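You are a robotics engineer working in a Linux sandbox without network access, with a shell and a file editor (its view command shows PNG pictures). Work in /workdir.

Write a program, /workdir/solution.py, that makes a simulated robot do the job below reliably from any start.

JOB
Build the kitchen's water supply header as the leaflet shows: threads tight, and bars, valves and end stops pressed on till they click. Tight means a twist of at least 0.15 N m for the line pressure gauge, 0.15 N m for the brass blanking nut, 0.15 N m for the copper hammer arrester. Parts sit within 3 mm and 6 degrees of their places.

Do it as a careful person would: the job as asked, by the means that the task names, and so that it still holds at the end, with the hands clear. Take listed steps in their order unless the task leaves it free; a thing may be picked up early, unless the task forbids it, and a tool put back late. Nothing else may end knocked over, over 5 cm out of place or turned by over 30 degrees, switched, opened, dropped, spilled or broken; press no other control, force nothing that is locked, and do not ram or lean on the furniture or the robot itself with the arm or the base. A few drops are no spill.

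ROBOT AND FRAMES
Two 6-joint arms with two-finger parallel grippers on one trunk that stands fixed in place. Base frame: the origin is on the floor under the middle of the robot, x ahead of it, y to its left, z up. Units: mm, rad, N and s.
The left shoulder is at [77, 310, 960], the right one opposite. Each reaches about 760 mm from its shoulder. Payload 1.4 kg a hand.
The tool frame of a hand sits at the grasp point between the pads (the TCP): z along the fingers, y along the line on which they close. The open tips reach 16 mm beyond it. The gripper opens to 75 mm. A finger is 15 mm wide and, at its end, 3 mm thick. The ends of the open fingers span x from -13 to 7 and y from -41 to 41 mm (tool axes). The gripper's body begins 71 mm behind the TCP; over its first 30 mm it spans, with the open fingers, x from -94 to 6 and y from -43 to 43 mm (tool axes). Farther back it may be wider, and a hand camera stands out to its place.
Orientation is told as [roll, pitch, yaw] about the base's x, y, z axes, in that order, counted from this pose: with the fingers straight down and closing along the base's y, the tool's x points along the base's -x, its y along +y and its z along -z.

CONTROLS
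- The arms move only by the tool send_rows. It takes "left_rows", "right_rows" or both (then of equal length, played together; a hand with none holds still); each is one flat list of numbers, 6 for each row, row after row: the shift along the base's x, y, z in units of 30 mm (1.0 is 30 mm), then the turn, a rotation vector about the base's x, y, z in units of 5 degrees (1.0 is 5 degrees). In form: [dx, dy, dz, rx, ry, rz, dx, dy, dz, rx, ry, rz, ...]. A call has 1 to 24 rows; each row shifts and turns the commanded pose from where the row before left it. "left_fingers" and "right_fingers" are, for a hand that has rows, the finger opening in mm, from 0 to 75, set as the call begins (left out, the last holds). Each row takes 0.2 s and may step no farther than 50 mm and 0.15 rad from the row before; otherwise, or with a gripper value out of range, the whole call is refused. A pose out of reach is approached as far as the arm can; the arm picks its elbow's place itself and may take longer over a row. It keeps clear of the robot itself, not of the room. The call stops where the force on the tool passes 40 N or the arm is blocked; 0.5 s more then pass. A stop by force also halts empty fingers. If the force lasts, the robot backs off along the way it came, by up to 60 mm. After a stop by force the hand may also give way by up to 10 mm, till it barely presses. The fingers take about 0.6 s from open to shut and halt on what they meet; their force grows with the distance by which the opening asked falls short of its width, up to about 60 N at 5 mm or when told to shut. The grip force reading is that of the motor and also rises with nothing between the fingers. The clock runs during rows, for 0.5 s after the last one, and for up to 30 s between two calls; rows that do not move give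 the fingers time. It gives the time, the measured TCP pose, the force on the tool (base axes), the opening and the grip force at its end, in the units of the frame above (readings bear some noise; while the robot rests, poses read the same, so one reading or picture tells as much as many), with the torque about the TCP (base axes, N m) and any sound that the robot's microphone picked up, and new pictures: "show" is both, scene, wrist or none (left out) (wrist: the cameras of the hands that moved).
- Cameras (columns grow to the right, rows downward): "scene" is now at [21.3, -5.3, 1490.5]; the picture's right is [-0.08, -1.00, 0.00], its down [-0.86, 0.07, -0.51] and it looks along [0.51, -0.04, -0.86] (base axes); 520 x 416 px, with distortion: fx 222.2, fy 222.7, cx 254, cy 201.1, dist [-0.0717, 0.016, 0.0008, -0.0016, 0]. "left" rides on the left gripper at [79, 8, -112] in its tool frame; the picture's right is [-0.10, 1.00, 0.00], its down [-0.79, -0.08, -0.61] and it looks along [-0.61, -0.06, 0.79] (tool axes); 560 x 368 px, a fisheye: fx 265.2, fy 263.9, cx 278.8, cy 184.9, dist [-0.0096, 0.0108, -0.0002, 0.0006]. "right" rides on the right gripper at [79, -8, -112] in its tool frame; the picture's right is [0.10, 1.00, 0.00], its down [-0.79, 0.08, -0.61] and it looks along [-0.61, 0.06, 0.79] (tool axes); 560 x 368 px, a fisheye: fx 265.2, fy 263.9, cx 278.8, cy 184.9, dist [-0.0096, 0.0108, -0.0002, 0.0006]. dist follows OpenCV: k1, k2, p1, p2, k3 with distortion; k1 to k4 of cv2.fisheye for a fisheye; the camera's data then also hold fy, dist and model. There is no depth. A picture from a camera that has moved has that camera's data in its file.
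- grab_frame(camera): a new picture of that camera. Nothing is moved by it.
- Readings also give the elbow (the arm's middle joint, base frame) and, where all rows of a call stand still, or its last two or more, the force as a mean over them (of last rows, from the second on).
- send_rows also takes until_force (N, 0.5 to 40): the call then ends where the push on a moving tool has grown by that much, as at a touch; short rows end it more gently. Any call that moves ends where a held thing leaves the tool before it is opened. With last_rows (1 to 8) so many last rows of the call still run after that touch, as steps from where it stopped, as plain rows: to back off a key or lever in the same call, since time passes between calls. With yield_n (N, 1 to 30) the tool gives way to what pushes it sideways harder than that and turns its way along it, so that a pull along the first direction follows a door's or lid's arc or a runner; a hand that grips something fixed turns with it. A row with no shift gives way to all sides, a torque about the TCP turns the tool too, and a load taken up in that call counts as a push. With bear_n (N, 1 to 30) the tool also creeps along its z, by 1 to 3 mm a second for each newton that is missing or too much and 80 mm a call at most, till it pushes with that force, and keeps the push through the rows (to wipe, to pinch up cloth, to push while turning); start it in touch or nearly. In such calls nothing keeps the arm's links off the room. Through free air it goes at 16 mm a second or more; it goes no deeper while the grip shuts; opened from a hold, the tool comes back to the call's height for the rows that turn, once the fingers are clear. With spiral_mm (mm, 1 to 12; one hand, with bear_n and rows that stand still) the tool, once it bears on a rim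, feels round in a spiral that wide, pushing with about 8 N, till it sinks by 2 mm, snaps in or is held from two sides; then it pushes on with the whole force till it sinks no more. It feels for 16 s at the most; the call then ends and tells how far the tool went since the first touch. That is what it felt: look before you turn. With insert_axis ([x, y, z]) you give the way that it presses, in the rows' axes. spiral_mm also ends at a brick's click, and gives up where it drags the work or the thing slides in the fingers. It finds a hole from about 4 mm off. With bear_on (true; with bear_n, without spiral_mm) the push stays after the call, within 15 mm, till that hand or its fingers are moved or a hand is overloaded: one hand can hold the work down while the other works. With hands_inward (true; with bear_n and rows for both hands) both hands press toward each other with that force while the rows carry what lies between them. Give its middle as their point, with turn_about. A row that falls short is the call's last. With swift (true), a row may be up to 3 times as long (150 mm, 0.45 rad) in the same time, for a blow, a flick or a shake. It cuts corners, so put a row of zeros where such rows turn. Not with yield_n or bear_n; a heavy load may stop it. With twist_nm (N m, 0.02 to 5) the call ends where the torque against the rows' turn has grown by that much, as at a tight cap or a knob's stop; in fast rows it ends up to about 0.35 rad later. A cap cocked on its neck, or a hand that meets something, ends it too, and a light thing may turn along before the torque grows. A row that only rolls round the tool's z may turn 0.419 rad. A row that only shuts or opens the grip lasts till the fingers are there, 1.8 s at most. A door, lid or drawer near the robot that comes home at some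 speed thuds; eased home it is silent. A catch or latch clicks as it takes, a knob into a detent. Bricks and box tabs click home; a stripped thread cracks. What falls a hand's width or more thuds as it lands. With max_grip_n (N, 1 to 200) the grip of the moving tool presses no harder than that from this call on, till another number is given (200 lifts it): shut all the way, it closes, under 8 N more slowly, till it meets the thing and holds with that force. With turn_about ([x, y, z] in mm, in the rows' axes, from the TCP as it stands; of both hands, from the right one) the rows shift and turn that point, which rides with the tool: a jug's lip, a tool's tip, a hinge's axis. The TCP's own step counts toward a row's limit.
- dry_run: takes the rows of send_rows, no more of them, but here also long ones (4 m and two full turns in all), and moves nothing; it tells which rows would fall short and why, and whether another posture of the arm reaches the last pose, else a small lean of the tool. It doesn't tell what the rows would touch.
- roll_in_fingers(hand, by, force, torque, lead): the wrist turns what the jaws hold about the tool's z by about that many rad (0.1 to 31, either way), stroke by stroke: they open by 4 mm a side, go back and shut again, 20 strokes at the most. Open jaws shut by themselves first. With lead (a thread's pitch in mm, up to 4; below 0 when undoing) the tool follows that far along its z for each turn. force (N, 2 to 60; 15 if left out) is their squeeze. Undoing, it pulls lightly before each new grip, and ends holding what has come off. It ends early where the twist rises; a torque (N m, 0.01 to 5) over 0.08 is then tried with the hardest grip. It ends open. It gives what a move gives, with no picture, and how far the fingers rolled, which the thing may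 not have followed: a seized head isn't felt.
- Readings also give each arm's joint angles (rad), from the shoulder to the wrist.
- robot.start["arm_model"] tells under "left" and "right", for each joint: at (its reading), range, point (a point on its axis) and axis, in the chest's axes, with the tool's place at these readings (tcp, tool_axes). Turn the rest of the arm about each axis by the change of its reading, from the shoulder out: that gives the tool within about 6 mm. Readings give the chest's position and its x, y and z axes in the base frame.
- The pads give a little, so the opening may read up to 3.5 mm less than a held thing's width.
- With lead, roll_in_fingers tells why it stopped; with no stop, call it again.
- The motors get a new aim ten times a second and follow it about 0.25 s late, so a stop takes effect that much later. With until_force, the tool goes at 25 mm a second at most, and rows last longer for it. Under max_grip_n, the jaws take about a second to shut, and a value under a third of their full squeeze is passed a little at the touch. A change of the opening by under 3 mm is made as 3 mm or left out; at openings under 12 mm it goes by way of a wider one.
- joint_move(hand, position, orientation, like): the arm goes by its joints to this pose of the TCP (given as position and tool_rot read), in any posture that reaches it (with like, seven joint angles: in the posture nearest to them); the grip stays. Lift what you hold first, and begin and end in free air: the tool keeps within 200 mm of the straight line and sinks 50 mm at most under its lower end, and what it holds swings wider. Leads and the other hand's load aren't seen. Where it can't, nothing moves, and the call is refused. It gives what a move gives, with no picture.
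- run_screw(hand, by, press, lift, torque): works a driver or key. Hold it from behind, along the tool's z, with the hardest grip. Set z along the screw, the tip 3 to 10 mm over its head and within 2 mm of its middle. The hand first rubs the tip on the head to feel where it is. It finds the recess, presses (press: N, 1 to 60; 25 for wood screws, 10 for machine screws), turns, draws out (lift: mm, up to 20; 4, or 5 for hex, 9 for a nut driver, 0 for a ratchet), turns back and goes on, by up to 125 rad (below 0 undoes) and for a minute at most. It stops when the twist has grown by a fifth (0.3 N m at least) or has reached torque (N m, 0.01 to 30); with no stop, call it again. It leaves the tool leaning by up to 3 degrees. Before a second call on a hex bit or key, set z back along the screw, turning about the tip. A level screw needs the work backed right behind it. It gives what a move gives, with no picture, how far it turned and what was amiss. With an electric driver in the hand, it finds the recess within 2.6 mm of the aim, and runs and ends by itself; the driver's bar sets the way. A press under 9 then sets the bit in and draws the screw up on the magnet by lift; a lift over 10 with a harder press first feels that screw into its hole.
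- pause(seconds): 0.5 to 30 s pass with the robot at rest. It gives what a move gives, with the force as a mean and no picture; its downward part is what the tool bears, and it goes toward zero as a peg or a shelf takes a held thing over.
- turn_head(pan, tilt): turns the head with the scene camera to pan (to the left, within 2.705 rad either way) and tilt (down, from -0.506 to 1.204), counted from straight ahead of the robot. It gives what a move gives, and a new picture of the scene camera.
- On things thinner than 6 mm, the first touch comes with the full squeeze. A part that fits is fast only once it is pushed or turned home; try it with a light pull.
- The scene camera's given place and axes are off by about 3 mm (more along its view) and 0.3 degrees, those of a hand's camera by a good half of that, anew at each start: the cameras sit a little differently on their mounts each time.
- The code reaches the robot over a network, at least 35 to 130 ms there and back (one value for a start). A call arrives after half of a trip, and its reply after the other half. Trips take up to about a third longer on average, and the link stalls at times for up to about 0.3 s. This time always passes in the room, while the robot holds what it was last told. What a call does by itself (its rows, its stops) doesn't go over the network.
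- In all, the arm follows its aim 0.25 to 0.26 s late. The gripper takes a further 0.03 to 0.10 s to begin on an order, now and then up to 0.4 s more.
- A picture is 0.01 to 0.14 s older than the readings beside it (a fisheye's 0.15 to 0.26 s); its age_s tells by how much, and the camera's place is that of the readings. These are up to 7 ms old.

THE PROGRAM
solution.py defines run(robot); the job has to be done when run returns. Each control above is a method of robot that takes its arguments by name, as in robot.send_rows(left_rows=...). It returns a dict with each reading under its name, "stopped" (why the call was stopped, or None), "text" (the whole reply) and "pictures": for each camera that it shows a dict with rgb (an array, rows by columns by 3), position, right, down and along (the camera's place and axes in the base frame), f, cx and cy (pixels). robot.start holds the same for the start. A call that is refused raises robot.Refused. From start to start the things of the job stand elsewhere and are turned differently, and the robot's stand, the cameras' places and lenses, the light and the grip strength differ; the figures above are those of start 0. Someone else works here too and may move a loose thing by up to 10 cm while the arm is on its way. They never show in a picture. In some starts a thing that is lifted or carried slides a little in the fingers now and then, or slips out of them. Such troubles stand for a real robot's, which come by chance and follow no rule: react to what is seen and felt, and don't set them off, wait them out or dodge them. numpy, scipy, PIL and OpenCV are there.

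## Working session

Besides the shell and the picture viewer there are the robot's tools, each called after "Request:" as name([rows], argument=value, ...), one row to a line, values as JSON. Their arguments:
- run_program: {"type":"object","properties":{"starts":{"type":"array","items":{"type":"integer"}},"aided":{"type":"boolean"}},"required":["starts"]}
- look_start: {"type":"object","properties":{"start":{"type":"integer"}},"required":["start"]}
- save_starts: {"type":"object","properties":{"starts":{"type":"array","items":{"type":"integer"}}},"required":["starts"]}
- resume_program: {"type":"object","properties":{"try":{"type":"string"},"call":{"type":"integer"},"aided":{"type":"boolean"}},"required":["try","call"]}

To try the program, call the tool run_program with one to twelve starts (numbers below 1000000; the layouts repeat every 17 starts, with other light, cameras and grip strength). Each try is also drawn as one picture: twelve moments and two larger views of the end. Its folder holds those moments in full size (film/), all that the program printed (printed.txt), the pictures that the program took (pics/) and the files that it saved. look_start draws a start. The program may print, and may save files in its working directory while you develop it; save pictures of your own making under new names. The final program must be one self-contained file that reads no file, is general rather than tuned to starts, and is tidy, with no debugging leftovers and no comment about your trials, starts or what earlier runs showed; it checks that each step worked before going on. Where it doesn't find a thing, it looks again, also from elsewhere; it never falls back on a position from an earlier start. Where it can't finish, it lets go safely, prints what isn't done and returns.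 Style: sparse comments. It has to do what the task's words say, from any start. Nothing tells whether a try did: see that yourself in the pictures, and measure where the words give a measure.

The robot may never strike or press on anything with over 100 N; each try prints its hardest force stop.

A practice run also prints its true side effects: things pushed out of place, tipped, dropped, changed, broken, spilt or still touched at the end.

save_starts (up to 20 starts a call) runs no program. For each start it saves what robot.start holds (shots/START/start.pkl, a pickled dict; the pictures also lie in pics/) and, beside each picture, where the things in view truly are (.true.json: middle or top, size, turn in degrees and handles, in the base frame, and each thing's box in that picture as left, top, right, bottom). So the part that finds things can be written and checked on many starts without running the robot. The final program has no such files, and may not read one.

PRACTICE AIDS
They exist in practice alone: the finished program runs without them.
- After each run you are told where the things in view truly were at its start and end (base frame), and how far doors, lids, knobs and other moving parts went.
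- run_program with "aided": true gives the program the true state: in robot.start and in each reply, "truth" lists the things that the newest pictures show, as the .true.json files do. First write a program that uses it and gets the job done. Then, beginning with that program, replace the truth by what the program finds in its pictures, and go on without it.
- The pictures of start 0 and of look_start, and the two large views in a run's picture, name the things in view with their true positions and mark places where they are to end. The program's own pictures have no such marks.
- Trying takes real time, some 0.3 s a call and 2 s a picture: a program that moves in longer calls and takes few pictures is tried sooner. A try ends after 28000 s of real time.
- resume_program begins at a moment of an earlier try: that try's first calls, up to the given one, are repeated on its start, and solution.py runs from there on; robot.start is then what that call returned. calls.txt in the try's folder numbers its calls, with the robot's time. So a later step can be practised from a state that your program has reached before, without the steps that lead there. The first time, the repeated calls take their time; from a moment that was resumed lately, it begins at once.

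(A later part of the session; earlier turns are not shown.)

```bash
cd /workdir && cat src/d_arm.py src/e_plan.py
```

```text
# ---------------------------------------------------------------- moving

class Trouble(Exception):
    pass


def blend(A, B, count):
    step = difference(B, A)
    return [nudged(A, step * (i + 1) / count) for i in range(count)]


def subdivide(poses, mm, degrees):
    path = []
    for A, B in zip(poses, poses[1:]):
        step = difference(B, A)
        path += blend(A, B, int(max(norm(step[:3]) / mm, norm(step[3:]) / DEG / degrees)) + 1)
    return path


def hand_points(gap, sign):
    """Points on the skin of a hand; those of the fingers come first."""
    points = []
    for z, back in ((16, -4), (10, -9), (3, -15), (-5, -23), (-15, -33), (-27, -45), (-40, -64), (-52, -84), (-68, -90)):
        for x, y in itertools.product(np.linspace(7, back, 3 if z > -20 else 4), (0, 3 + 0.25 * (16 - z))):
            points += [[x, gap / 2 + y, z], [x, -gap / 2 - y, z]]
    points += itertools.product((6, -27, -60, -94), (-45, -22, 0, 22, 45), (-71, -101))
    points += itertools.product((-5, -85), (-30, 0, 30), (-140, -180))
    points += [[x, 8 * sign, -128] for x in (15, 30, 45, 60)]
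    points += [[84, 8 * sign, -118] + 18 * unit(way) for way in itertools.product((-1, 0, 1), repeat=3) if any(way)]
    return np.array(points, float)


FINGER_POINTS = 124
WEIGHTS = dict(bar=3.3, nut=0.5, gauge=0.8, arrester=1.0, valve=0.4, pipe=0.1, stop=0.3)


class Relief:
    """How high things stand over each spot of the bench."""

    CELL, CORNER, SIZE = 2.0, np.array([200.0, -780.0]), (330, 780)
    ROOMS = (0, 2, 4, 6, 10, 16, 24)

    def __init__(self, solids, bench, back):
        x = self.CORNER[0] + self.CELL * np.arange(self.SIZE[0])
        heights = np.repeat((bench + 4 * np.maximum(x - back, 0))[:, None], self.SIZE[1], 1).astype(np.float32)
        for corners in sorted(solids, key=lambda c: c[:, 2].max()):
            cells = np.round((corners[:, :2] - self.CORNER)[:, ::-1] / self.CELL).astype(np.int32)
            cv2.fillConvexPoly(heights, cv2.convexHull(cells), float(corners[:, 2].max()))
        discs = [cv2.getStructuringElement(cv2.MORPH_ELLIPSE, (room + 1, room + 1)) for room in self.ROOMS]
        self.layers = np.stack([cv2.dilate(heights, disc) for disc in discs], -1)

    def over(self, points):
        cells = np.clip(np.round((points[..., :2] - self.CORNER) / self.CELL), 0, np.array(self.SIZE) - 1).astype(int)
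        return self.layers[cells[..., 0], cells[..., 1]]

    def clearance(self, T, points):
        """The room around points that ride on each of these poses; it only grows on the way up."""
        X = points @ np.swapaxes(T[..., :3, :3], -1, -2) + T[..., None, :3, 3]
        return np.minimum(X[..., 2:].astype(np.float32) - self.over(X), np.float32(self.ROOMS)).max(-1).min(-1)


class Arm:
    PLAY = np.array([0.11, 0, 0, 0, 0.05, 0]) * DEG
    SAG = np.array([0, 0.045, 0.07, 0.15, 0.15, 0]) * DEG
    STIFFNESS = np.array([80, 80, 80, 10, 10, 10])
    FRICTION = np.array([0.13, 0.08, 0.14, 0.21, 0.21, 0.16]) * DEG
    SLACK = np.diag((np.array([0.06, 0.04, 0.04, 0.08, 0.06, 0.1]) * DEG) ** 2)

    def __init__(self, rig, side):
        start, world = rig.robot.start, rig.world
        self.rig, self.side, self.sign = rig, side, 1 if side == "left" else -1
        self.chain, self.home = Chain(start, side), tool_pose((280, self.sign * 465, 965), 0, 5 * DEG)
        self.given_mount = inverse(self.chain.start_tool) @ camera_pose(start["pictures"][side])
        self.offsets = world.add(Angles(), np.diag((np.array([1, 1, 1, 3, 2, 3]) * DEG) ** 2))
        self.base = world.add(Frame(pose(self.chain.points[0])), spread([6, 5, 3], [0.4, 0.7, 0.3]))
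        self.mount = world.add(Frame(self.given_mount), spread(2, 0.2))
        self.q, self.read, self.aim = self.chain.start_q, self.chain.start_tool, self.chain.start_tool
        self.gap, self.play, self.travel = start[side + "_finger_gap"], np.zeros(6), 0.0
        self.force, self.torque, self.unsure = np.zeros(3), np.zeros(3), 0.5
        self.last = Stance(self, self.bent(self.q), self.gap, world.add(Angles(), self.SLACK))
        self.covers, self.load, self.lead, self.wrench, self.contact = {}, None, np.zeros(6), np.zeros(6), PINCH

    def cover(self, gap):
        return self.covers.get(round(gap)) or self.covers.setdefault(round(gap), hand_shape(round(gap)))

    def bent(self, q):
        strain = self.chain.solve(self.aim) - q
        strain -= np.clip(strain, -0.4 * DEG, 0.4 * DEG)
        return q + self.play + self.SAG * (self.chain.gravity(q) - self.STIFFNESS * strain)

    def pass_through(self, q):
        self.play = np.clip(self.play - (q - self.q), -self.PLAY, self.PLAY)
        self.travel += abs(q - self.q).max()
        self.q = q

    def note(self, read):
        self.read = read
        self.pass_through(self.chain.solve(read))

    @property
    def stance(self):
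        if self.travel > 0.002 or abs(self.gap - self.last.gap) > 1:
            kept = 0.9 * np.exp(-self.travel / 0.3)
            slack = self.rig.world.add(Angles(kept * self.last.slack.value), (1 - kept ** 2) * self.SLACK,
                                       [(self.last.slack, kept * np.eye(6))])
            self.last, self.travel = Stance(self, self.bent(self.q), self.gap, slack), 0.0
        elif self.travel:
            self.last, self.travel = Stance(self, self.bent(self.q), self.gap, self.last.slack), 0.0
        return self.last

    @property
    def T(self):
        return self.stance.tool()

    def true_joints(self, T):
        return self.chain.solve(pose(self.chain.points[0]) @ inverse(self.base.value) @ T)

    def true_pose(self, q):
        return self.base.value @ shifted(self.chain.forward(q)[0], -self.chain.points[0])

    def ease(self, T):
        """How far, in degrees, the joints stay from their limits and the elbow from being straight."""
        q = self.true_joints(T)
        low = np.maximum(self.chain.low + np.maximum(self.offsets.value, 0), [-9, -9, 0.45, -9, -9, -9])
        high = self.chain.high + np.minimum(self.offsets.value, 0)
        return (np.minimum(q - low, high - q) * [1, 1, 0.5, 1, 1, 1]).min(-1) / DEG

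    def torques(self, J, T, wrench):
        """What the motors add to carry the load and to put out a force and twist at the point of contact."""
        W = lever(T[:3, :3] @ self.contact).T @ (wrench * [1, 1, 1, 1000, 1000, 1000])
        if self.load:
            middle = apply(self.load.frame.value, self.load.shape.middle)
            W = W + lever(T[:3, :3] @ middle)[2] * WEIGHTS[self.load.kind]
        return J.T @ W / 1000

    def orders(self, path, wrenches):
        """For each true pose: the readings there, the orders that hold it, and the width of friction's band."""
        slack = 0.9 * self.stance.slack.value
        start = previous = self.true_joints(self.T)
        play, rows = self.play, []
        for T, wrench in zip(path, wrenches):
            if self.ease(T) < -2:
                raise Trouble(f"the {self.side} arm can't reach {np.round(T[:3, 3])}")
            q = self.true_joints(T)
            gravity, motor = self.chain.gravity(q), self.torques(self.chain.forward(q)[1], T, wrench)
            play = np.clip(play - (q - previous), -self.PLAY, self.PLAY)
            read = q - self.offsets.value - self.SAG * (gravity - motor) - play - slack * np.exp(-abs(q - start).max() / 0.3)
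            rows.append((read, read + motor / self.STIFFNESS, self.FRICTION + 0.04 * abs(gravity - motor) * DEG * [0, 1, 0.5, 1, 0, 0]))
            previous = q
        return np.swapaxes(rows, 0, 1)

    def send(self, joints, rest=0, fingers=None, **options):
        """Plays these orders for the joints, one a row."""
        aims = [self.aim]
        for q in joints:
            aims += subdivide([aims[-1], self.chain.forward(q)[0]], 49, 8.5)
        steps = [difference(B, A) for A, B in zip(aims, aims[1:])] + [np.zeros(6)] * rest
        if fingers is not None:
            options[self.side + "_fingers"] = float(np.clip(fingers, 0, 75))
        for first in range(0, len(steps), 24):
            rows = np.array(steps[first:first + 24]) / np.r_[[30] * 3, [5 * DEG] * 3]
            self.aim = aims[min(first + 24, len(aims) - 1)]
            reply = self.rig.call("send_rows", **{self.side + "_rows": rows.ravel().tolist()}, **options)
            if reply["stopped"]:
                self.aim, self.unsure = self.read, 5.0
                break
        return reply

    def play_path(self, path, wrenches=None, free=False, **options):
        """Takes the tool through these true poses, one a row. In free air, the miss corrects later orders."""
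        wrenches = np.zeros((len(path), 6)) if wrenches is None else wrenches
        reads, holds, bands = self.orders(path, wrenches)
        lead, joints = self.lead, []
        for read, before, hold, band in zip(reads, [self.q, *reads], holds, bands):
            lead = np.clip(lead + (read - before) / (0.1 * DEG), -1, 1)
            joints.append(hold + lead * band)
        self.unsure = min(self.unsure + 0.05 + abs(reads[-1] - self.q).max(), max(self.unsure, 0.7))
        for q in reads[:-1]:
            self.pass_through(q)
        self.lead, self.wrench = lead, wrenches[-1]
        reply = self.send(joints, **options)
        self.rig.log.append((self.side, self.rig.robot.n, lead, reads[-1] - self.q, reads[-1]-reads[max(len(reads)-2,0)], bands[-1], self.load and self.load.kind, wrenches[-1]))
        if free and not reply["stopped"]:
            self.unsure /= 1 + self.unsure
            self.aim = self.chain.forward(self.chain.solve(self.aim) - self.unsure * (reads[-1] - self.q))[0]
        return reply

    def follow(self, poses, mm=40, degrees=7, **options):
        return self.play_path(subdivide([self.T, *poses], mm, degrees), **options)

    def skin(self, gap=None):
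        points = hand_points(self.gap if gap is None else gap, self.sign)
        return np.vstack([points, apply(self.load.frame.value, self.load.shape.skin)]) if self.load else points

    def swing(self, A, B, relief, skin):
        """A path by the joints that passes over everything."""
        a, b = self.true_joints(A), self.true_joints(B)
        needed = min(15, relief.clearance(np.array([A, B]), skin).min() - 2)
        for rise in np.array([0, 3, 6, 10, 15, 22, 30]) * DEG:
            corners = [a, a - rise * np.eye(6)[1], b - rise * np.eye(6)[1], b]
            path = np.array([self.true_pose(q) for p, r in zip(corners, corners[1:])
                             for q in np.linspace(p, r, int(abs(r - p).max() / DEG) + 2)[1:]])
            if relief.clearance(path, skin).min() >= needed:
                return path
        raise Trouble(f"the {self.side} arm finds no free way")

    def rise(self, T, relief, skin):
        """How far straight above this pose the tool is clear of what stands around."""
        heights = np.arange(0, 121, 6.0)
        poses = np.array([shifted(T, EZ * h) for h in heights])
        high = apply(T, skin)[:, 2].min() + heights > BENCH_HEIGHT + 60
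        enough = high & (relief.clearance(poses, skin) >= 16) | (self.ease(pose(EZ * 6) @ poses) < 0) | (heights == heights[-1])
        return heights[enough.argmax()]

    def go(self, goal, relief, fingers=None):
        """Goes straight up, swings over, and comes straight down on the goal."""
        skin = self.skin(self.gap if fingers is None else fingers)
        up, down = self.rise(self.T, relief, self.skin()), self.rise(goal, relief, skin)
        A, B = shifted(self.T, EZ * up), shifted(goal, EZ * down)
        mm, degrees = (28, 6) if self.load else (42, 7.5)
        if up:
            self.follow([A], mm=12)
        path, last = [], A
        way = self.swing(A, B, relief, skin)
        for T, following in zip(way, way[1:]):
            step = difference(following, last)
            if norm(step[:3]) > mm or norm(step[3:]) > degrees * DEG:
                path.append(last := T)
        path += [B] + ([B] + subdivide([B, goal], 12, degrees) if down else [])
        return self.play_path(path, free=True, fingers=fingers, rest=1)

    def creep(self, T, mm=0.8, tries=4, point=np.zeros(3)):
        """Works against the joints' friction till a point on the tool is where this pose puts it."""
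        for attempt in range(tries + 1):
            miss = (apply(T, point) - apply(self.T, point)) * [1, 1, 0.4]
            if norm(miss) < mm * (1 + 0.15 * attempt) and norm(difference(T, self.T)[3:]) < 1.2 * DEG:
                return True
            if attempt < tries:
                self.lead = np.zeros(6)
                self.play_path([T], free=True)
        return False

    def push(self, T, wrench, rows=4, **options):
        wrenches = np.linspace(self.wrench, np.r_[wrench, 0, 0, 0][:6], rows + 1)[1:]
        return self.play_path([T] * rows, wrenches, **options)

    def set_fingers(self, gap, **options):
        return self.send([], 1, gap, **options)


class Rig:
    def __init__(self, robot):
        self.robot, self.world, self.clicks, self.log = robot, World(), 0, []
        self.arms = self.left, self.right = Arm(self, "left"), Arm(self, "right")

    def call(self, name, **arguments):
        reply = getattr(self.robot, name)(**arguments)
        sounds = " ".join(line for line in reply["text"].splitlines() if line.startswith("heard"))
        self.clicks += sounds.count("snap") + sounds.count("click")
        for arm in self.arms:
            if arm.side + "_position" in reply:
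                turn = Rotation.from_euler("xyz", reply[arm.side + "_tool_rot"]).as_matrix()
                arm.note(pose(reply[arm.side + "_position"], turn @ FINGERS_DOWN))
                arm.gap = reply[arm.side + "_finger_gap"]
                arm.force, arm.torque = (np.array(reply[arm.side + k]) for k in ("_wrist_force", "_ft_torque"))
        return reply

    def shoot(self, arm):
        picture = self.call("grab_frame", camera=arm.side)["pictures"][arm.side]
        arm.note(camera_pose(picture) @ inverse(arm.given_mount))
        return Shot(picture, arm.mount, arm, {a: a.stance for a in self.arms})

    def overview(self, pan=0.0, tilt=0.95):
        picture = self.call("turn_head", pan=pan, tilt=tilt)["pictures"]["scene"]
        mount = self.world.add(Frame(camera_pose(picture)), spread(3, 0.3))
        return Shot(picture, mount, None, {a: a.stance for a in self.arms})

    def settle(self, shots=()):
        needed = [t.frame for t in self.world.things]
        for arm in self.arms:
            needed += [arm.offsets, arm.base, arm.mount, arm.last.slack]
        for shot in shots:
            needed += [shot.mount] + [stance.slack for stance in shot.stances.values()]
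        self.world.settle(needed)

    def relief(self, without=()):
        things = [t for t in self.world.things if not t.holder and t not in without]
        board = self.world.things[0]
        return Relief([apply(t.T, part) for t in things for part in t.shape.parts], board.p[2] - 18, board.p[0] + 112)

    def rehome(self, thing, holder, noise):
        """Lets a thing ride on a hand from now on, or stay where it is."""
        T, slopes = thing.holder.stance.carry(thing.frame) if thing.holder else (thing.T, [(thing.frame, np.eye(6))])
        frame = Frame(T)
        if holder:
            frame.value = inverse(holder.T) @ T
            back = both(holder.T[:3, :3].T)
            slopes += [(u, -J) for u, J in holder.stance.carry(frame)[1] if u is not frame]
            slopes, noise = [(u, back @ J) for u, J in slopes], back @ noise @ back.T
        if thing.holder:
            thing.holder.load = None
        thing.frame, thing.holder = self.world.add(frame, noise, slopes), holder
        if holder:
            holder.load = thing
# ---------------------------------------------------------------- choosing grasps

PINCH, SHALLOW_PINCH = np.array([-1, 0, 8.0]), np.array([1, 0, 11.5])
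YAWS = np.arange(36) * 10 * DEG
SPINS = np.array([upright(0, yaw) for yaw in YAWS])
TURNED = (np.arange(36)[:, None] + np.arange(36)) % 36
WIDTHS = dict(bar=15.4, nut=27, gauge=49.2, arrester=24.6, valve=26, pipe=15.4, stop=24.6)
HEIGHTS = dict(nut=(14, 17, 20), gauge=(39, 43), arrester=(45, 60, 75), valve=(40, 46, 52), pipe=(52, 60, 68), stop=(16, 20))
THREADED = ("nut", "gauge", "arrester")


def stands(T):
    return T[2, 2] > 0.95


def span(thing, grasp):
    """How wide a thing is between the pads: across it, or from end to end."""
    return 2 * thing.shape.middle[2] if abs(grasp[2, 1]) > 0.8 else WIDTHS[thing.kind]


def pinch_points(thing, standing):
    """Where the pads may take a thing, and what speaks against each place."""
    if thing.kind == "bar":
        return [((PORTS[i], 0, 41), 0) for i in (1, 2) if FITTINGS[thing.colour][i] == "valve"]
    heights = HEIGHTS[thing.kind] if standing or thing.kind == "gauge" else (thing.shape.middle[2], *HEIGHTS[thing.kind][:2])
    return [((0, 0, z), 0.25 * i * i if standing else 0) for i, z in enumerate(heights)]


def over_stroke(costs, steps):
    """The worst cost on a clockwise stroke of so many yaw steps."""
    return costs[..., (np.arange(36)[:, None] - np.arange(steps + 1)) % 36].max(-1)


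def best(costs):
    return np.unravel_index(costs.argmin(), costs.shape)


class Grasps:
    """The ways to hold a thing, each at all yaws around it, with a cost for each."""

    def __init__(self, thing, standing):
        tilts = np.arange(0, 76, 5) if standing else np.arange(-180, 180, 7.5)
        pinches = [(PINCH, 0)] + [(SHALLOW_PINCH, 1)] * (not standing or thing.kind in ("nut", "stop"))
        ways = [(pose(point) @ SPINS @ tool_pose(0, 0, tilt * DEG) @ pose(-pinch), cost + more)
                for point, cost in pinch_points(thing, standing) for pinch, more in pinches for tilt in tilts]
        if not standing and thing.kind in ("valve", "stop", "nut"):
            ways += [(pose(EZ * thing.shape.middle[2]) @ SPINS @ pose(-EY * pinch[2] * way, rot(EX * way * np.pi / 2) @ FINGERS_DOWN), 1 + more)
                     for way in (1, -1) for pinch, more in pinches]
        self.poses = np.array([poses for poses, _ in ways])
        self.widths = np.array([span(thing, G) for G in self.poses[:, 0]])
        hands = {width: hand_shape(width + 5) for width in set(self.widths)}
        room = np.array([hands[width].distance((thing.shape.skin - G[:, None, :3, 3]) @ G[:, :3, :3]).min(-1)
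                         for G, width in zip(self.poses, self.widths)])
        self.base = np.where(room > 0.3, np.array([cost for _, cost in ways])[:, None], np.inf)

    def around(self, arm, T, relief):
        """What speaks against each grasp of a thing at this pose, from the reach and the room there."""
        tools = T @ self.poses
        tilt, lean = np.arccos(np.clip(-tools[..., 2, 2], -1, 1)), abs(tools[..., 2, 1])
        ease, room, able = np.zeros(tilt.shape), np.zeros(tilt.shape), (tilt < 76 * DEG) & (lean < 0.45)
        ease[able] = np.minimum(arm.ease(tools[able]), arm.ease(pose(EZ * 35) @ tools[able]) + 2)
        for width in set(self.widths):
            able = (ease > 1) & (self.widths == width)[:, None]
            room[able] = relief.clearance(tools[able], hand_points(width + 7, arm.sign))
        with np.errstate(divide="ignore"):
            return (5 / np.maximum(ease - 1, 0)) ** 2 + (4 / np.maximum(room, 0)) ** 2 + 0.2 * tilt ** 2 + 8 * lean ** 2


class Leg:
    """One trip of a thing in one hand; it ends at the thing's place or at a rest on the way."""

    def __init__(self, cost, arm, grasp, end, final):
        self.cost, self.arm, self.grasp, self.end, self.final = cost, arm, grasp, end, final


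def rests(thing, spots):
    """Poses in which a thing can be left for a new grasp, each with a cost for every spin about its axis."""
    found = [(upright(spot), np.zeros(36)) for spot in spots if thing.kind != "bar"]
    if not stands(thing.T) and thing.kind not in ("bar", "gauge"):
        for spot, yaw in itertools.product(spots[::max(1, len(spots) // 2)], YAWS[::3]):
            T = pose(spot + EZ * WIDTHS[thing.kind] / 2, rot(EZ * yaw) @ rot(EY * np.pi / 2)) @ pose(-EZ * thing.shape.middle[2])
            rolls = (abs((T @ SPINS)[:, 2, 0] + 0.1) > 0.2) & (thing.kind == "valve")
            found.append((T, np.where(rolls, np.inf, 1 + np.sin(yaw) ** 2)))
    return found


def first_leg(arms, thing, grasps, goal, relief, spots, toll):
    """The first trip on the cheapest way to the goal, with up to two rests that each cost a toll."""
    def costs(T):
        return np.array([grasps.around(arm, T, relief) for arm in arms], np.float32)

    taking, stations = grasps.base + costs(thing.T), []
    spins = np.where((YAWS > 0) & (thing.kind in ("bar", "valve")), np.inf, 0)
    ends = [(goal, over_stroke(costs(goal), 3 * (thing.kind in THREADED)), spins)]
    for count in range(3):
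        onward = np.min([(table[..., TURNED] + left[:, None]).min(-2) for _, table, left in ends], 0)
        if count == 2 or (taking + onward).min() < 1 + toll * (count + 1):
            break
        stations = stations or [(T, costs(T), extra) for T, extra in rests(thing, spots)]
        leaving = (grasps.base + onward)[..., None, :]
        ends[1:] = [(T, table, toll + extra + (table[..., TURNED] + leaving).min((0, 1, 3))) for T, table, extra in stations]
    a, n, i = best(taking + onward)
    end, spin = best(np.array([table[a, n, TURNED[i]] + left for _, table, left in ends]))
    return Leg((taking + onward).min(), arms[a], grasps.poses[n, i], ends[end][0] @ SPINS[spin], end == 0)
```

```bash
cd /workdir && cat src/f_work.py
```

```text
# ---------------------------------------------------------------- handling

# How far over its seat a part first meets its mate, and below what height it has surely slipped in.
MATES = dict(bar=(22, 16), valve=(18, 14.8), pipe=(21, 17), stop=(18.6, 13.5),
             nut=(11.4, 9.9), gauge=(11.4, 9.9), arrester=(11.4, 9.9))
PITCH = 1.5


class Lost(Trouble):
    """A thing isn't where it was thought to be."""


def orbit(T, centre, angle, step=8):
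    count = int(abs(angle) / DEG / step) + 1
    return [upright(centre, a) @ pose(-centre) @ T for a in np.linspace(0, angle, count + 1)[1:]]


def downward(forces):
    return -np.outer(forces, np.eye(6)[2])


class Hands(Rig):
    def go_home(self, arm):
        if norm(arm.T[:3, 3] - arm.home[:3, 3]) > 30:
            arm.go(arm.home, self.relief())

    def clear_for(self, arm):
        self.go_home(self.left if arm is self.right else self.right)

    def look(self, arm, thing=None, doubts=()):
        """Takes a picture and learns from it. Tells if it shows this thing, within one of these doubts about its pose."""
        shot, world, found = self.shoot(arm), self.world, []
        for mm, degrees in doubts:
            frame = thing.frame
            self.rehome(thing, thing.holder, spread(mm, degrees))
            found = world.match([shot], [thing], (6, 3, 1.5) if np.max(mm) > 3 else (3, 1.5))
            if quality(found) > 0.45:
                world.accept(found)
                break
            thing.frame = frame
        near = [t for t in world.things if t is not thing and norm(t.p - arm.T[:3, 3]) < 200 + t.shape.reach]
        world.accept([s for s in world.match([shot], near) if s.held > 0.4 * s.count])
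        self.settle()
        self.shown(shot, thing, quality(found))
        return quality(found) > 0.45

    def shown(self, *a):
        pass

    def spots(self, relief):
        spots = apply(self.world.things[0].T, [[x, y, -18] for x in (-150, -190) for y in range(-120, 121, 40)])
        return [s for s in spots if relief.over(s + RING * 16)[:, -1].max() < s[2] + 2]

    def grasps(self, thing):
        known = self.__dict__.setdefault("known_grasps", {})
        key = thing.name, stands(thing.T)
        return known.get(key) or known.setdefault(key, Grasps(thing, key[1]))

    def plan(self, thing, goal, toll=2):
        relief = self.relief([thing])
        return first_leg(self.arms, thing, self.grasps(thing), goal, relief, self.spots(relief), toll)

    def opening(self, arm, thing, poses):
        """The finger gap that leaves the most room around a thing."""
        relief, width = self.relief([thing]), WIDTHS[thing.kind]
        spares = np.array([10, 14, 18, 24, 30])
        fingers = [hand_points(width + spare, arm.sign)[:FINGER_POINTS] for spare in spares]
        room = np.minimum(spares / 2, [relief.clearance(np.array(poses), points).min() + 2 for points in fingers])
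        return min(75, width + spares[np.argmax(room + spares / 100)])

    def reach(self, arm, thing, grasp, gap):
        """Brings the open fingers around a thing, if a look from above it finds it in place."""
        self.clear_for(arm)
        relief = self.relief()
        above = max(25, arm.rise(thing.T @ grasp, relief, arm.skin(gap)))
        arm.go(shifted(thing.T @ grasp, EZ * above), relief, gap)
        if not self.look(arm, thing, [([1, 1, 0.2], [0.3, 0.3, 2])]):
            raise Lost(f"the {thing.name} isn't where it was")
        arm.follow([thing.T @ grasp], mm=12, rest=1, free=True)
        arm.creep(thing.T @ grasp, 1.4, point=PINCH)

    def take(self, arm, thing, grasp):
        self.reach(arm, thing, grasp, self.opening(arm, thing, [thing.T @ grasp]))
        arm.set_fingers(0)
        self.rehome(thing, arm, spread(1, 1.5))
        self.check_grip(arm)

    def check_grip(self, arm):
        if arm.gap < WIDTHS[arm.load.kind] - 6:
            thing = arm.load
            self.rehome(thing, None, spread(1, 1))
            raise Lost(f"the {thing.name} isn't in the fingers")

    def check_load(self, arm):
        self.check_grip(arm)
        if not self.look(arm, arm.load, [(1, 2), ([4, 1, 4], [2, 8, 4]), ([7, 2, 7], [4, 20, 10])]):
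            raise Trouble(f"the {arm.load.name} can't be made out in the fingers")

    def release(self, arm, T):
        """Takes the force off the held thing, lets go of it and rises clear."""
        thing = arm.load
        arm.push(T, [0, 0, -WEIGHTS[thing.kind]], 2 + int(abs(arm.wrench[2]) / 5))
        self.rehome(thing, None, spread(0.7, 1))
        arm.wrench = np.zeros(6)
        arm.set_fingers(self.opening(arm, thing, [T]))
        self.withdraw(arm, T)

    def withdraw(self, arm, T):
        arm.follow([shifted(T, EZ * max(25, arm.rise(T, self.relief(), arm.skin())))], mm=12, rest=1, free=True)

    @staticmethod
    def holding(arm, T, height=0.0, aside=0.0):
        """The tool's pose that puts the held thing at this pose, or over it."""
        return shifted(T, EZ * height + aside) @ inverse(arm.load.frame.value)

    def set_down(self, arm, T):
        thing = arm.load
        arm.go(self.holding(arm, T, 14), self.relief())
        self.check_load(arm)
        arm.follow([self.holding(arm, T, 4)], mm=4, free=True)
        arm.play_path([self.holding(arm, T, h) for h in (2, 0, -1, -1)], downward([0, 0, 1, 2]))
        self.release(arm, self.holding(arm, T))
        thing.frame.value = upright([*thing.p[:2], T[2, 3]], heading(thing.T[:3, 0]))
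        if not self.look(arm, thing, [([1.5, 1.5, 0.2], [0.2, 0.2, 3])]):
            raise Lost(f"the {thing.name} didn't stay where it was put")

    def lower(self, arm, place):
        """Brings the held thing down on its mate, trying around the aim till it slips in."""
        thing = arm.load
        lip, caught = MATES[thing.kind]
        arm.go(self.holding(arm, place(), lip + 11), self.relief())
        for attempt in range(14):
            if attempt % 2 == 0:
                self.check_load(arm)
            aside = RING[7 * attempt % 20] * np.clip(0.3 * (attempt - 2), 0, 1.8)
            T = self.holding(arm, place(), lip, aside)
            arm.follow([shifted(T, EZ * 4)], mm=4, free=True)
            arm.creep(shifted(T, EZ * 4), point=thing.frame.value[:3, 3])
            if thing.kind == "bar":
                arm.follow([shifted(T, -EZ * 10)], mm=3, rest=1)
            else:
                arm.play_path([shifted(T, EZ * h) for h in (1.5, -1, -1, -1, -1, -1)], downward([0, 0, 1, 2.5, 4, 4]), rest=1)
            if thing.kind in THREADED or thing.kind == "bar":
                self.check_load(arm)
            ends = apply(inverse(place()) @ thing.T, [[-120, 0, 0], [120, 0, 0]] if thing.kind == "bar" else [[0, 0, 0]])
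            self.trace("lower", thing, attempt, ends, difference(thing.T, place()))
            if ends[:, 2].max() < caught:
                return
            arm.push(T, [0, 0, 0], 2)
            arm.follow([shifted(T, EZ * 11)], mm=5, free=True)
        raise Trouble(f"the {thing.name} doesn't go in")

    def trace(self, *a):
        pass

    def press(self, arm, place):
        """Pushes the held thing home, harder and harder till it clicks; a pipe only has to reach its stop."""
        thing, clicks = arm.load, self.clicks
        for force in (4, 9, 15, 21, 27, 33):
            T = self.holding(arm, place())
            path = blend(arm.T, T, 4) if force == 4 else [T] * 3
            arm.play_path(path, downward(np.linspace(-arm.wrench[2], force, len(path) + 1)[1:]), rest=1)
            height = thing.p[2] - place()[2, 3]
            self.trace("press", thing, force, arm.force, difference(thing.T, place()))
            if self.clicks > clicks or thing.kind == "pipe" and force > 4 and height < 2:
                return True
        return False

    def best_stroke(self, thing, seat):
        grasps, relief, choices = self.grasps(thing), self.relief([thing]), []
        for arm in self.arms:
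            costs = grasps.base + np.maximum(*(grasps.around(arm, upright(p), relief) for p in (thing.p, seat[:3, 3])))
            for steps in (3, 4, 6, 9, 12):
                stroke = over_stroke(costs, steps)
                choices.append((stroke.min() + 20 / steps, arm, grasps.poses[best(stroke)], YAWS[steps]))
        return min(choices, key=lambda choice: choice[0])[1:]

    def screw(self, thing, seat):
        """Turns a part that has caught its thread, stroke by stroke, till it is tight."""
        arm, grasp, angle = self.best_stroke(thing, seat)
        centre, height = seat[:3, 3], thing.p[2] - seat[2, 3]
        stroke = orbit(pose(centre) @ grasp, centre, -angle)
        gap = self.opening(arm, thing, stroke)
        self.trace("stroke", thing, arm.side, apply(grasp, PINCH), angle / DEG, gap)
        self.reach(arm, thing, inverse(thing.T) @ pose(centre + EZ * height) @ grasp, gap)
        twists = []
        for count in range(int(12 * 2 * np.pi / angle)):
            start = pose(centre + EZ * height) @ grasp
            arm.creep(start, 3, point=PINCH)
            path, tight = orbit(start, centre, -angle, 8 if height > 1 else 4), False
            pieces = [[start] * 3 + path] if height > 1 else [[start] * 3] + [path[i:i + 3] for i in range(0, len(path), 3)]
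            for piece in pieces:
                arm.play_path(piece, downward([3] * len(piece)), fingers=0)
                lag = difference(arm.T, piece[-1])[5] / DEG
                self.trace("turn", thing, count, height, lag, arm.torque[2] * 10, arm.gap)
                if height > 1:
                    twists.append(arm.torque[2])
                elif arm.torque[2] > np.median(twists or [0.1]) + 0.4:
                    tight = True
                    break
            end = piece[-1]
            if tight:
                self.rehome(thing, arm, spread(0.5, 10))
                return self.release(arm, end)
            height -= PITCH * angle / (2 * np.pi)
            arm.play_path([end] * 3 + orbit(end, centre, angle), fingers=gap, rest=1, free=True)
            thing.frame.value = upright([*thing.p[:2], centre[2] + height], heading(thing.T[:3, 0]) - angle)
            if count % 4 == 3 or height < 1.5:
                if not self.look(arm, thing, [([0.3, 0.3, 1], [1, 1, 15]), (2, [3, 3, 20])]):
                    raise Lost(f"the {thing.name} has left its thread")
                height = thing.p[2] - centre[2]
            if height < 0.1 and self.__dict__.setdefault('low', []).append(1) is None and len(self.low) > 4:
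                self.low = []
                return self.withdraw(arm, start)
        raise Trouble(f"the {thing.name} doesn't get tight")
```

```bash
cd /workdir && cat src/g_find.py
```

```text
# ---------------------------------------------------------------- finding

GRID = np.stack(np.meshgrid(np.arange(250, 790, 5.0), np.arange(-680, 681, 5.0), [0], indexing="ij"), -1).reshape(-1, 3)
FLATS = ("board", "tray")
HEAD_VIEWS = ((0, 0.95), (0.3, 1.1), (-0.3, 0.85))
BOARD_VIEWS = ((-60, 90, 172, -30, 12), (10, 60, 142, -55, 42), (30, 70, 122, 5, 42), (-20, 10, 102, -25, 30), (-170, 130, 122, -45, 5))
TRAY_VIEWS = ((40, -10, 150, -30, 35), (30, 30, 150, 30, 30), (-70, 20, 150, 0, 5), (-140, -40, 130, 25, 0), (-110, 90, 130, -30, 5))
SLOTS = list(zip(np.linspace(-112, 112, 5), ("red", "blue", "blue", "red", "blue")))
TRAY_SEATS = (
    [("bar", "red", upright([10, 70, 0.5])), ("arrester", "", upright([84.3, -2, 0.4]))]
    + [("stop", "", upright([x, -72, 0.4])) for x, _ in SLOTS],
    [("bar", "blue", upright([10.3, -70.3, 0.6]))]
    + [("valve", colour, upright([x + 0.4, 2, 0.4], -np.pi / 2)) for x, colour in SLOTS]
    + [("pipe", colour, upright([x, 68, 0])) for x, colour in SLOTS])


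def attitudes(thing):
    """The ways in which a thing may rest, with its first mark over the origin."""
    yaws = np.arange(-12, 13, 4) * DEG if thing.kind in FLATS else YAWS if thing.kind == "bar" else [0]
    turns = [rot(EZ * yaw) for yaw in yaws]
    if thing.kind not in FLATS + ("bar",):
        lying = rot(EY * (65 if thing.kind == "gauge" else 90) * DEG) @ rot(EZ * np.pi / 2)
        turns += [rot(EZ * yaw) @ lying for yaw in YAWS[:36 if thing.kind == "gauge" else 18:3]]
    return [pose([*-(R @ thing.shape.marks[0][1])[:2], -(thing.shape.corners @ R[2]).min()], R) for R in turns]


def variants(thing, T):
    """The poses that fill about the same room as this one."""
    spins = dict(valve=YAWS[::3], nut=YAWS[:6:3], gauge=YAWS[:6:3], arrester=YAWS[:6:3]).get(thing.kind, [0])
    ends = [np.eye(4), pose(EZ * 2 * thing.shape.middle[2], rot(EX * np.pi))]
    if thing.kind in ("valve", "gauge", "bar") or thing.kind == "arrester" and T[2, 2] > 0.9:
        ends.pop()
    return [T @ end @ upright(0, spin) for end in ends for spin in spins]


class Colours:
    """What a shot shows of each paint, outside of the things that are known."""

    def __init__(self, shot, world):
        self.shot, self.view, self.maps = shot, inverse(shot.camera()[0]), {}
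        self.open = np.ones(shot.rgb.shape[:2], np.uint8)
        for _, shape, T in world.scenery(shot):
            for corners, (_, paint, *_) in zip(shape.parts, shape.solids):
                X = apply(T, (corners[:, None] + corners).reshape(-1, 3) / 2 if len(corners) == 8 else corners)
                if paint not in (PAINT["wood"], PAINT["green"]) and (X[:, 2] > 5).any():
                    cv2.fillConvexPoly(self.open, cv2.convexHull(np.round(shot.lens.project(X[X[:, 2] > 5])).astype(np.int32)), 0)
        self.open = cv2.erode(self.open, np.ones((3, 3), np.uint8))
        self.tints = cv2.GaussianBlur(colour_features(shot.rgb), (0, 0), 1.5 if shot.arm else 0.6)
        seen, rows, columns = self.pixels(GRID[::7] + EZ * BENCH_HEIGHT)
        around = self.tints[rows[seen], columns[seen]]
        around = around[norm(around - TINTS[PAINT["bench"]], axis=1) < 0.3]
        self.bench = np.median(np.vstack([around, TINTS[PAINT["bench"]]]), 0)

    def pixels(self, points):
        X = apply(self.view, points)
        uv = self.shot.lens.project(X)
        seen = self.shot.shows(uv) & (X[..., 2] > 5)
        columns, rows = np.moveaxis(np.round(uv * seen[..., None]).astype(int), -1, 0)
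        return seen & (self.open[rows, columns] > 0), rows, columns

    def likeness(self, paint, points):
        if paint not in self.maps:
            weights = np.float32([1, 1, 1 if paint in (PAINT["white"], PAINT["black"]) else 0.3])
            want, step = (TINTS[paint] - TINTS[PAINT["bench"]]) * weights, (self.tints - self.bench) * weights
            along = step @ unit(want)
            self.maps[paint] = (np.clip(2 * along / norm(want) - 0.3, 0, 1)
                                * np.clip(5 * along / (norm(step, axis=2) + 1e-6) - 3.6, 0, 1)).astype(np.float32)
        seen, rows, columns = self.pixels(points)
        return np.array([self.maps[paint][rows, columns] * seen, seen])


def colour_votes(thing, colours, floor):
    """Poses of a thing for which the shots show its paints, each with a score; the best first."""
    def score(marks, T, cells):
        like, seen = sum(c.likeness(paint, cells + apply(T, point)) for c in colours for paint, point in marks)
        return like / (seen + 0.5 * len(marks))

    marks, votes, likely = thing.shape.marks, [], {}
    halo = [(marks[0][0], point) for point in RING[::3] * (thing.shape.reach + 15)]
    for number, T in enumerate(attitudes(thing)):
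        height = round(apply(T, marks[0][1])[2] / 4)
        if height not in likely:
            first = score(marks[:1], T, floor)
            likely[height] = floor[np.argsort(-first)[:min(1500, (first > 0.1).sum())]]
        cells = likely[height]
        scores = score(marks, T, cells) - score(halo, pose(apply(T, thing.shape.middle) * [1, 1, 0]), cells)
        votes += [(s, number, shifted(T, cell)) for s, cell in zip(scores, cells) if s > 0.12]
    return sorted(votes, key=lambda vote: -vote[0])


def candidates(thing, colours, floor):
    """The best poses of a thing by colour, spot by spot."""
    votes = colour_votes(thing, colours, floor)
    middles = np.reshape([apply(T, thing.shape.middle)[:2] for *_, T in votes], (-1, 2))
    left = np.ones(len(votes), bool)
    while left.any():
        top = left.argmax()
        near = left & (norm(middles - middles[top], axis=1) < max(22, 0.7 * thing.shape.reach))
        left &= ~near
        poses = {}
        for i in np.flatnonzero(near):
            if votes[i][0] > 0.7 * votes[top][0]:
                poses.setdefault(votes[i][1], votes[i][2])
        yield apply(votes[top][2], thing.shape.middle), list(poses.values())


def merit(sightings):
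    return sum(s.held - 0.3 * s.count for s in sightings)


def convincing(sightings):
    return [s for s in sightings if s.held > 0.35 * s.count]


def new_thing(kind, colour="", frame=None):
    return Thing(kind, colour, SHAPES[kind](colour) if colour else SHAPES[kind](), frame)


class Finder(Hands):
    def floor(self):
        """The grid of spots, each at the height of the bench, tray or board there."""
        slabs = [apply(t.T, t.shape.parts[0]) for t in self.world.things if t.kind in FLATS]
        x, y, _ = apply(inverse(self.world.things[0].T), GRID).T
        grid = GRID[(x > -255) & (x < 150) & (abs(y) < 640)]
        return grid + Relief(slabs, BENCH_HEIGHT, np.inf).over(grid)[:, :1] * EZ

    def find_flat(self, shots, kind, shape, seats=()):
        """Finds the board or a tray in the last overview; a tray comes with the parts that it should hold."""
        world, shot, fits = self.world, shots[-1], []
        spots = candidates(Thing(kind, "", shape), [Colours(shot, world)], GRID + EZ * BENCH_HEIGHT)
        for _, (T, *_) in itertools.islice(spots, 3):
            things = [Thing(kind, "", shape, world.add(Frame(T), spread([12, 12, 0.7], [0.05, 0.05, 3])))]
            for part, colour, seat in seats:
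                link = things[0].frame, lever(T[:3, :3] @ seat[:3, 3])
                doubt = spread([0.8, 0.8, 0.3], [0.1, 0.1, 0.3 if part == "bar" else 15])
                things.append(new_thing(part, colour, world.add(Frame(T @ seat), doubt, [link])))
            fits.append((things, world.match([shot], things, (3, 1.5))))
        things, sightings = max(fits, key=lambda fit: merit(fit[1]), default=((), ()))
        self.trace("flat", things[0], [round(quality(f[1]) * 100) for f in fits])
        if quality(sightings) > 0.35:
            world.things += things
            world.accept(convincing(sightings))
        self.settle(shots)
        return quality(sightings) > 0.35

    def learn(self, shot, widths=()):
        self.world.accept(convincing(self.world.match([shot], self.world.things, widths)))

    def review(self, shots):
        """Fits everything to all these shots anew, and drops the parts that they don't show."""
        world = self.world
        found = [s for shot in shots for s in world.match([shot], world.things)]
        for thing in world.things[:]:
            q = quality([s for s in found if s.thing is thing and s.shot.arm])
            self.trace("review", thing, round(q * 100))
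            if thing.kind not in FLATS and q < 0.42:
                world.things.remove(thing)
        world.sightings = []
        world.accept([s for s in convincing(found) if s.thing in world.things])
        self.settle(shots)

    def survey(self):
        """Finds the board and the trays, and learns the arms' errors from close views of them."""
        for arm in self.arms:
            arm.follow([shifted(arm.T, EZ * max(0, 950 - arm.T[2, 3])), arm.home])
        flats = [("board", board_shape()), *(("tray", tray_shape(i), TRAY_SEATS[i]) for i in (0, 1))]
        shots = []
        for view in HEAD_VIEWS:
            if flats:
                shots.append(self.overview(*view))
            while flats and self.find_flat(shots, *flats[0]):
                flats.pop(0)
        if flats:
            raise Trouble(f"a {flats[0][0]} is nowhere in sight")
        board, *trays = self.world.things[:1] + [t for t in self.world.things if t.kind == "tray"]
        for arm in self.arms:
            tray = max(trays, key=lambda t: arm.sign * t.p[1])
            for middle, views in ((board.p, BOARD_VIEWS), (tray.p, TRAY_VIEWS)):
                for x, y, z, yaw, tilt in views:
                    poses = (tool_pose(middle + [x, arm.sign * y, z], arm.sign * yaw * DEG, t * DEG) for t in range(tilt, 66, 5))
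                    for T in itertools.islice((T for T in poses if arm.ease(T) > 0), 1):
                        arm.follow([T], rest=1)
                        shots.append(self.shoot(arm))
                        self.learn(shots[-1], (6, 3, 1.5))
            arm.follow([arm.home])
        self.review(shots)
        return shots

    def viewpoints(self, point):
        """An arm, and two poses from which its camera has a close, free view of a point."""
        relief = self.relief()
        ways = np.array(list(itertools.product((0, 45, 90), np.arange(0, 51, 5) * DEG, YAWS)))
        poses = np.array([tool_pose(point, yaw, tilt) @ pose([-20, 0, -100 - 25 * tilt - extra]) for extra, tilt, yaw in ways])
        choices = []
        for arm in self.arms:
            eyes = (poses @ arm.given_mount)[:, :3, 3]
            sight = point + (eyes - point)[:, None] * np.linspace(0.05, 0.8, 40)[:, None]
            costs = ways[:, 0] / 60 + ways[:, 1] ** 2 + 3 * (relief.over(sight)[..., 0] > sight[..., 2]).any(1)
            costs[(arm.ease(poses) < 3) | (relief.clearance(poses, arm.skin(75)) < 15)] = np.inf
            first = costs.argmin()
            again = costs + 3 * np.maximum(1 - norm(eyes - eyes[first], axis=1) / 150, 0)
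            choices.append((costs.min() + again.min(), arm, poses[[first, again.argmin()]]))
        cost, arm, views = min(choices, key=lambda choice: choice[0])
        return arm, views if np.isfinite(cost) else []

    def close_shots(self, point, count=2):
        arm, views = self.viewpoints(point)
        shots = []
        for T in views[:count]:
            self.clear_for(arm)
            arm.go(T, self.relief(), 75)
            shots.append(self.shoot(arm))
            self.learn(shots[-1])
        return shots

    def fit(self, thing, poses, shots, widths):
        """Fits a thing's outline from each of these poses; gives the best pose, its frame and its sightings."""
        fits = []
        for T in poses:
            if abs(T[2, 2]) > 0.99 and thing.kind != "bar":
                doubt = spread([3, 3, 0.7], [0.3, 0.3, 15])
            else:
                arm = lever(-T[:3, :3] @ thing.shape.middle)
                doubt = arm @ spread([4, 4, 3], 5 if thing.kind == "bar" else 12) @ arm.T
            thing.frame = self.world.add(Frame(T), doubt)
            found = self.world.match(shots, [thing], widths)
            fits.append((found[0].shot.camera()[0] @ found[0].T if found else T, thing.frame, found))
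        return max(fits, key=lambda fit: merit(fit[2]))

    def make_out(self, thing, poses, shots):
        T, *_ = self.fit(thing, poses, shots, (3, 1.5))
        return self.fit(thing, variants(thing, T), shots, (1.5,))[1:]

    def examine(self, thing, point, shots):
        """Tells if these close shots show the thing near this point, and takes it in if so."""
        floor = self.floor()
        floor = floor[norm((floor - point)[:, :2], axis=1) < 30 + thing.shape.reach]
        for _, poses in itertools.islice(candidates(thing, [Colours(s, self.world) for s in shots], floor), 2):
            thing.frame, found = self.make_out(thing, poses, shots)
            twin = dict(nut="stop", stop="nut").get(thing.kind)
            rival = self.make_out(new_thing(twin), poses, shots)[1] if twin and quality(found) > 0.43 else []
            self.trace("examine", thing, thing.p, thing.T[:3, 2], len(poses), round(quality(found) * 100), round(merit(found)), round(merit(rival)))
            if quality(found) > 0.43 and merit(found) > max(merit(rival), 15):
                self.world.things.append(thing)
                self.world.accept(found)
                return True
        return False

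    def searches(self, shots):
        """Sets of shots in which to look for a lost thing, each more thorough than the last."""
        yield shots
        for view in HEAD_VIEWS[:2]:
            for arm in self.arms:
                self.go_home(arm)
            yield [self.overview(*view)]
        for side, x in itertools.product((1, -1), (-160, 30)):
            yield [shot for y in (40, 200, 360, 500)
                   for shot in self.close_shots(np.array([self.world.things[0].p[0] + x, side * y, BENCH_HEIGHT + 20]), 1)]

    def find(self, thing, shots=()):
        """Looks for a thing that isn't where it should be, first in these shots."""
        if thing in self.world.things:
            self.world.things.remove(thing)
        tried = []
        for wide in self.searches(list(shots)):
            spots = candidates(thing, [Colours(s, self.world) for s in wide], self.floor()) if wide else ()
            for point, _ in list(itertools.islice(spots, 3)):
                if all(norm(point - other) > 20 for other in tried):
                    tried.append(point)
                    close = self.close_shots(point)
                    found = close and self.examine(thing, point, close)
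                    self.settle(shots)
                    if found:
                        return
        raise Trouble(f"the {thing.name} can't be found")
```

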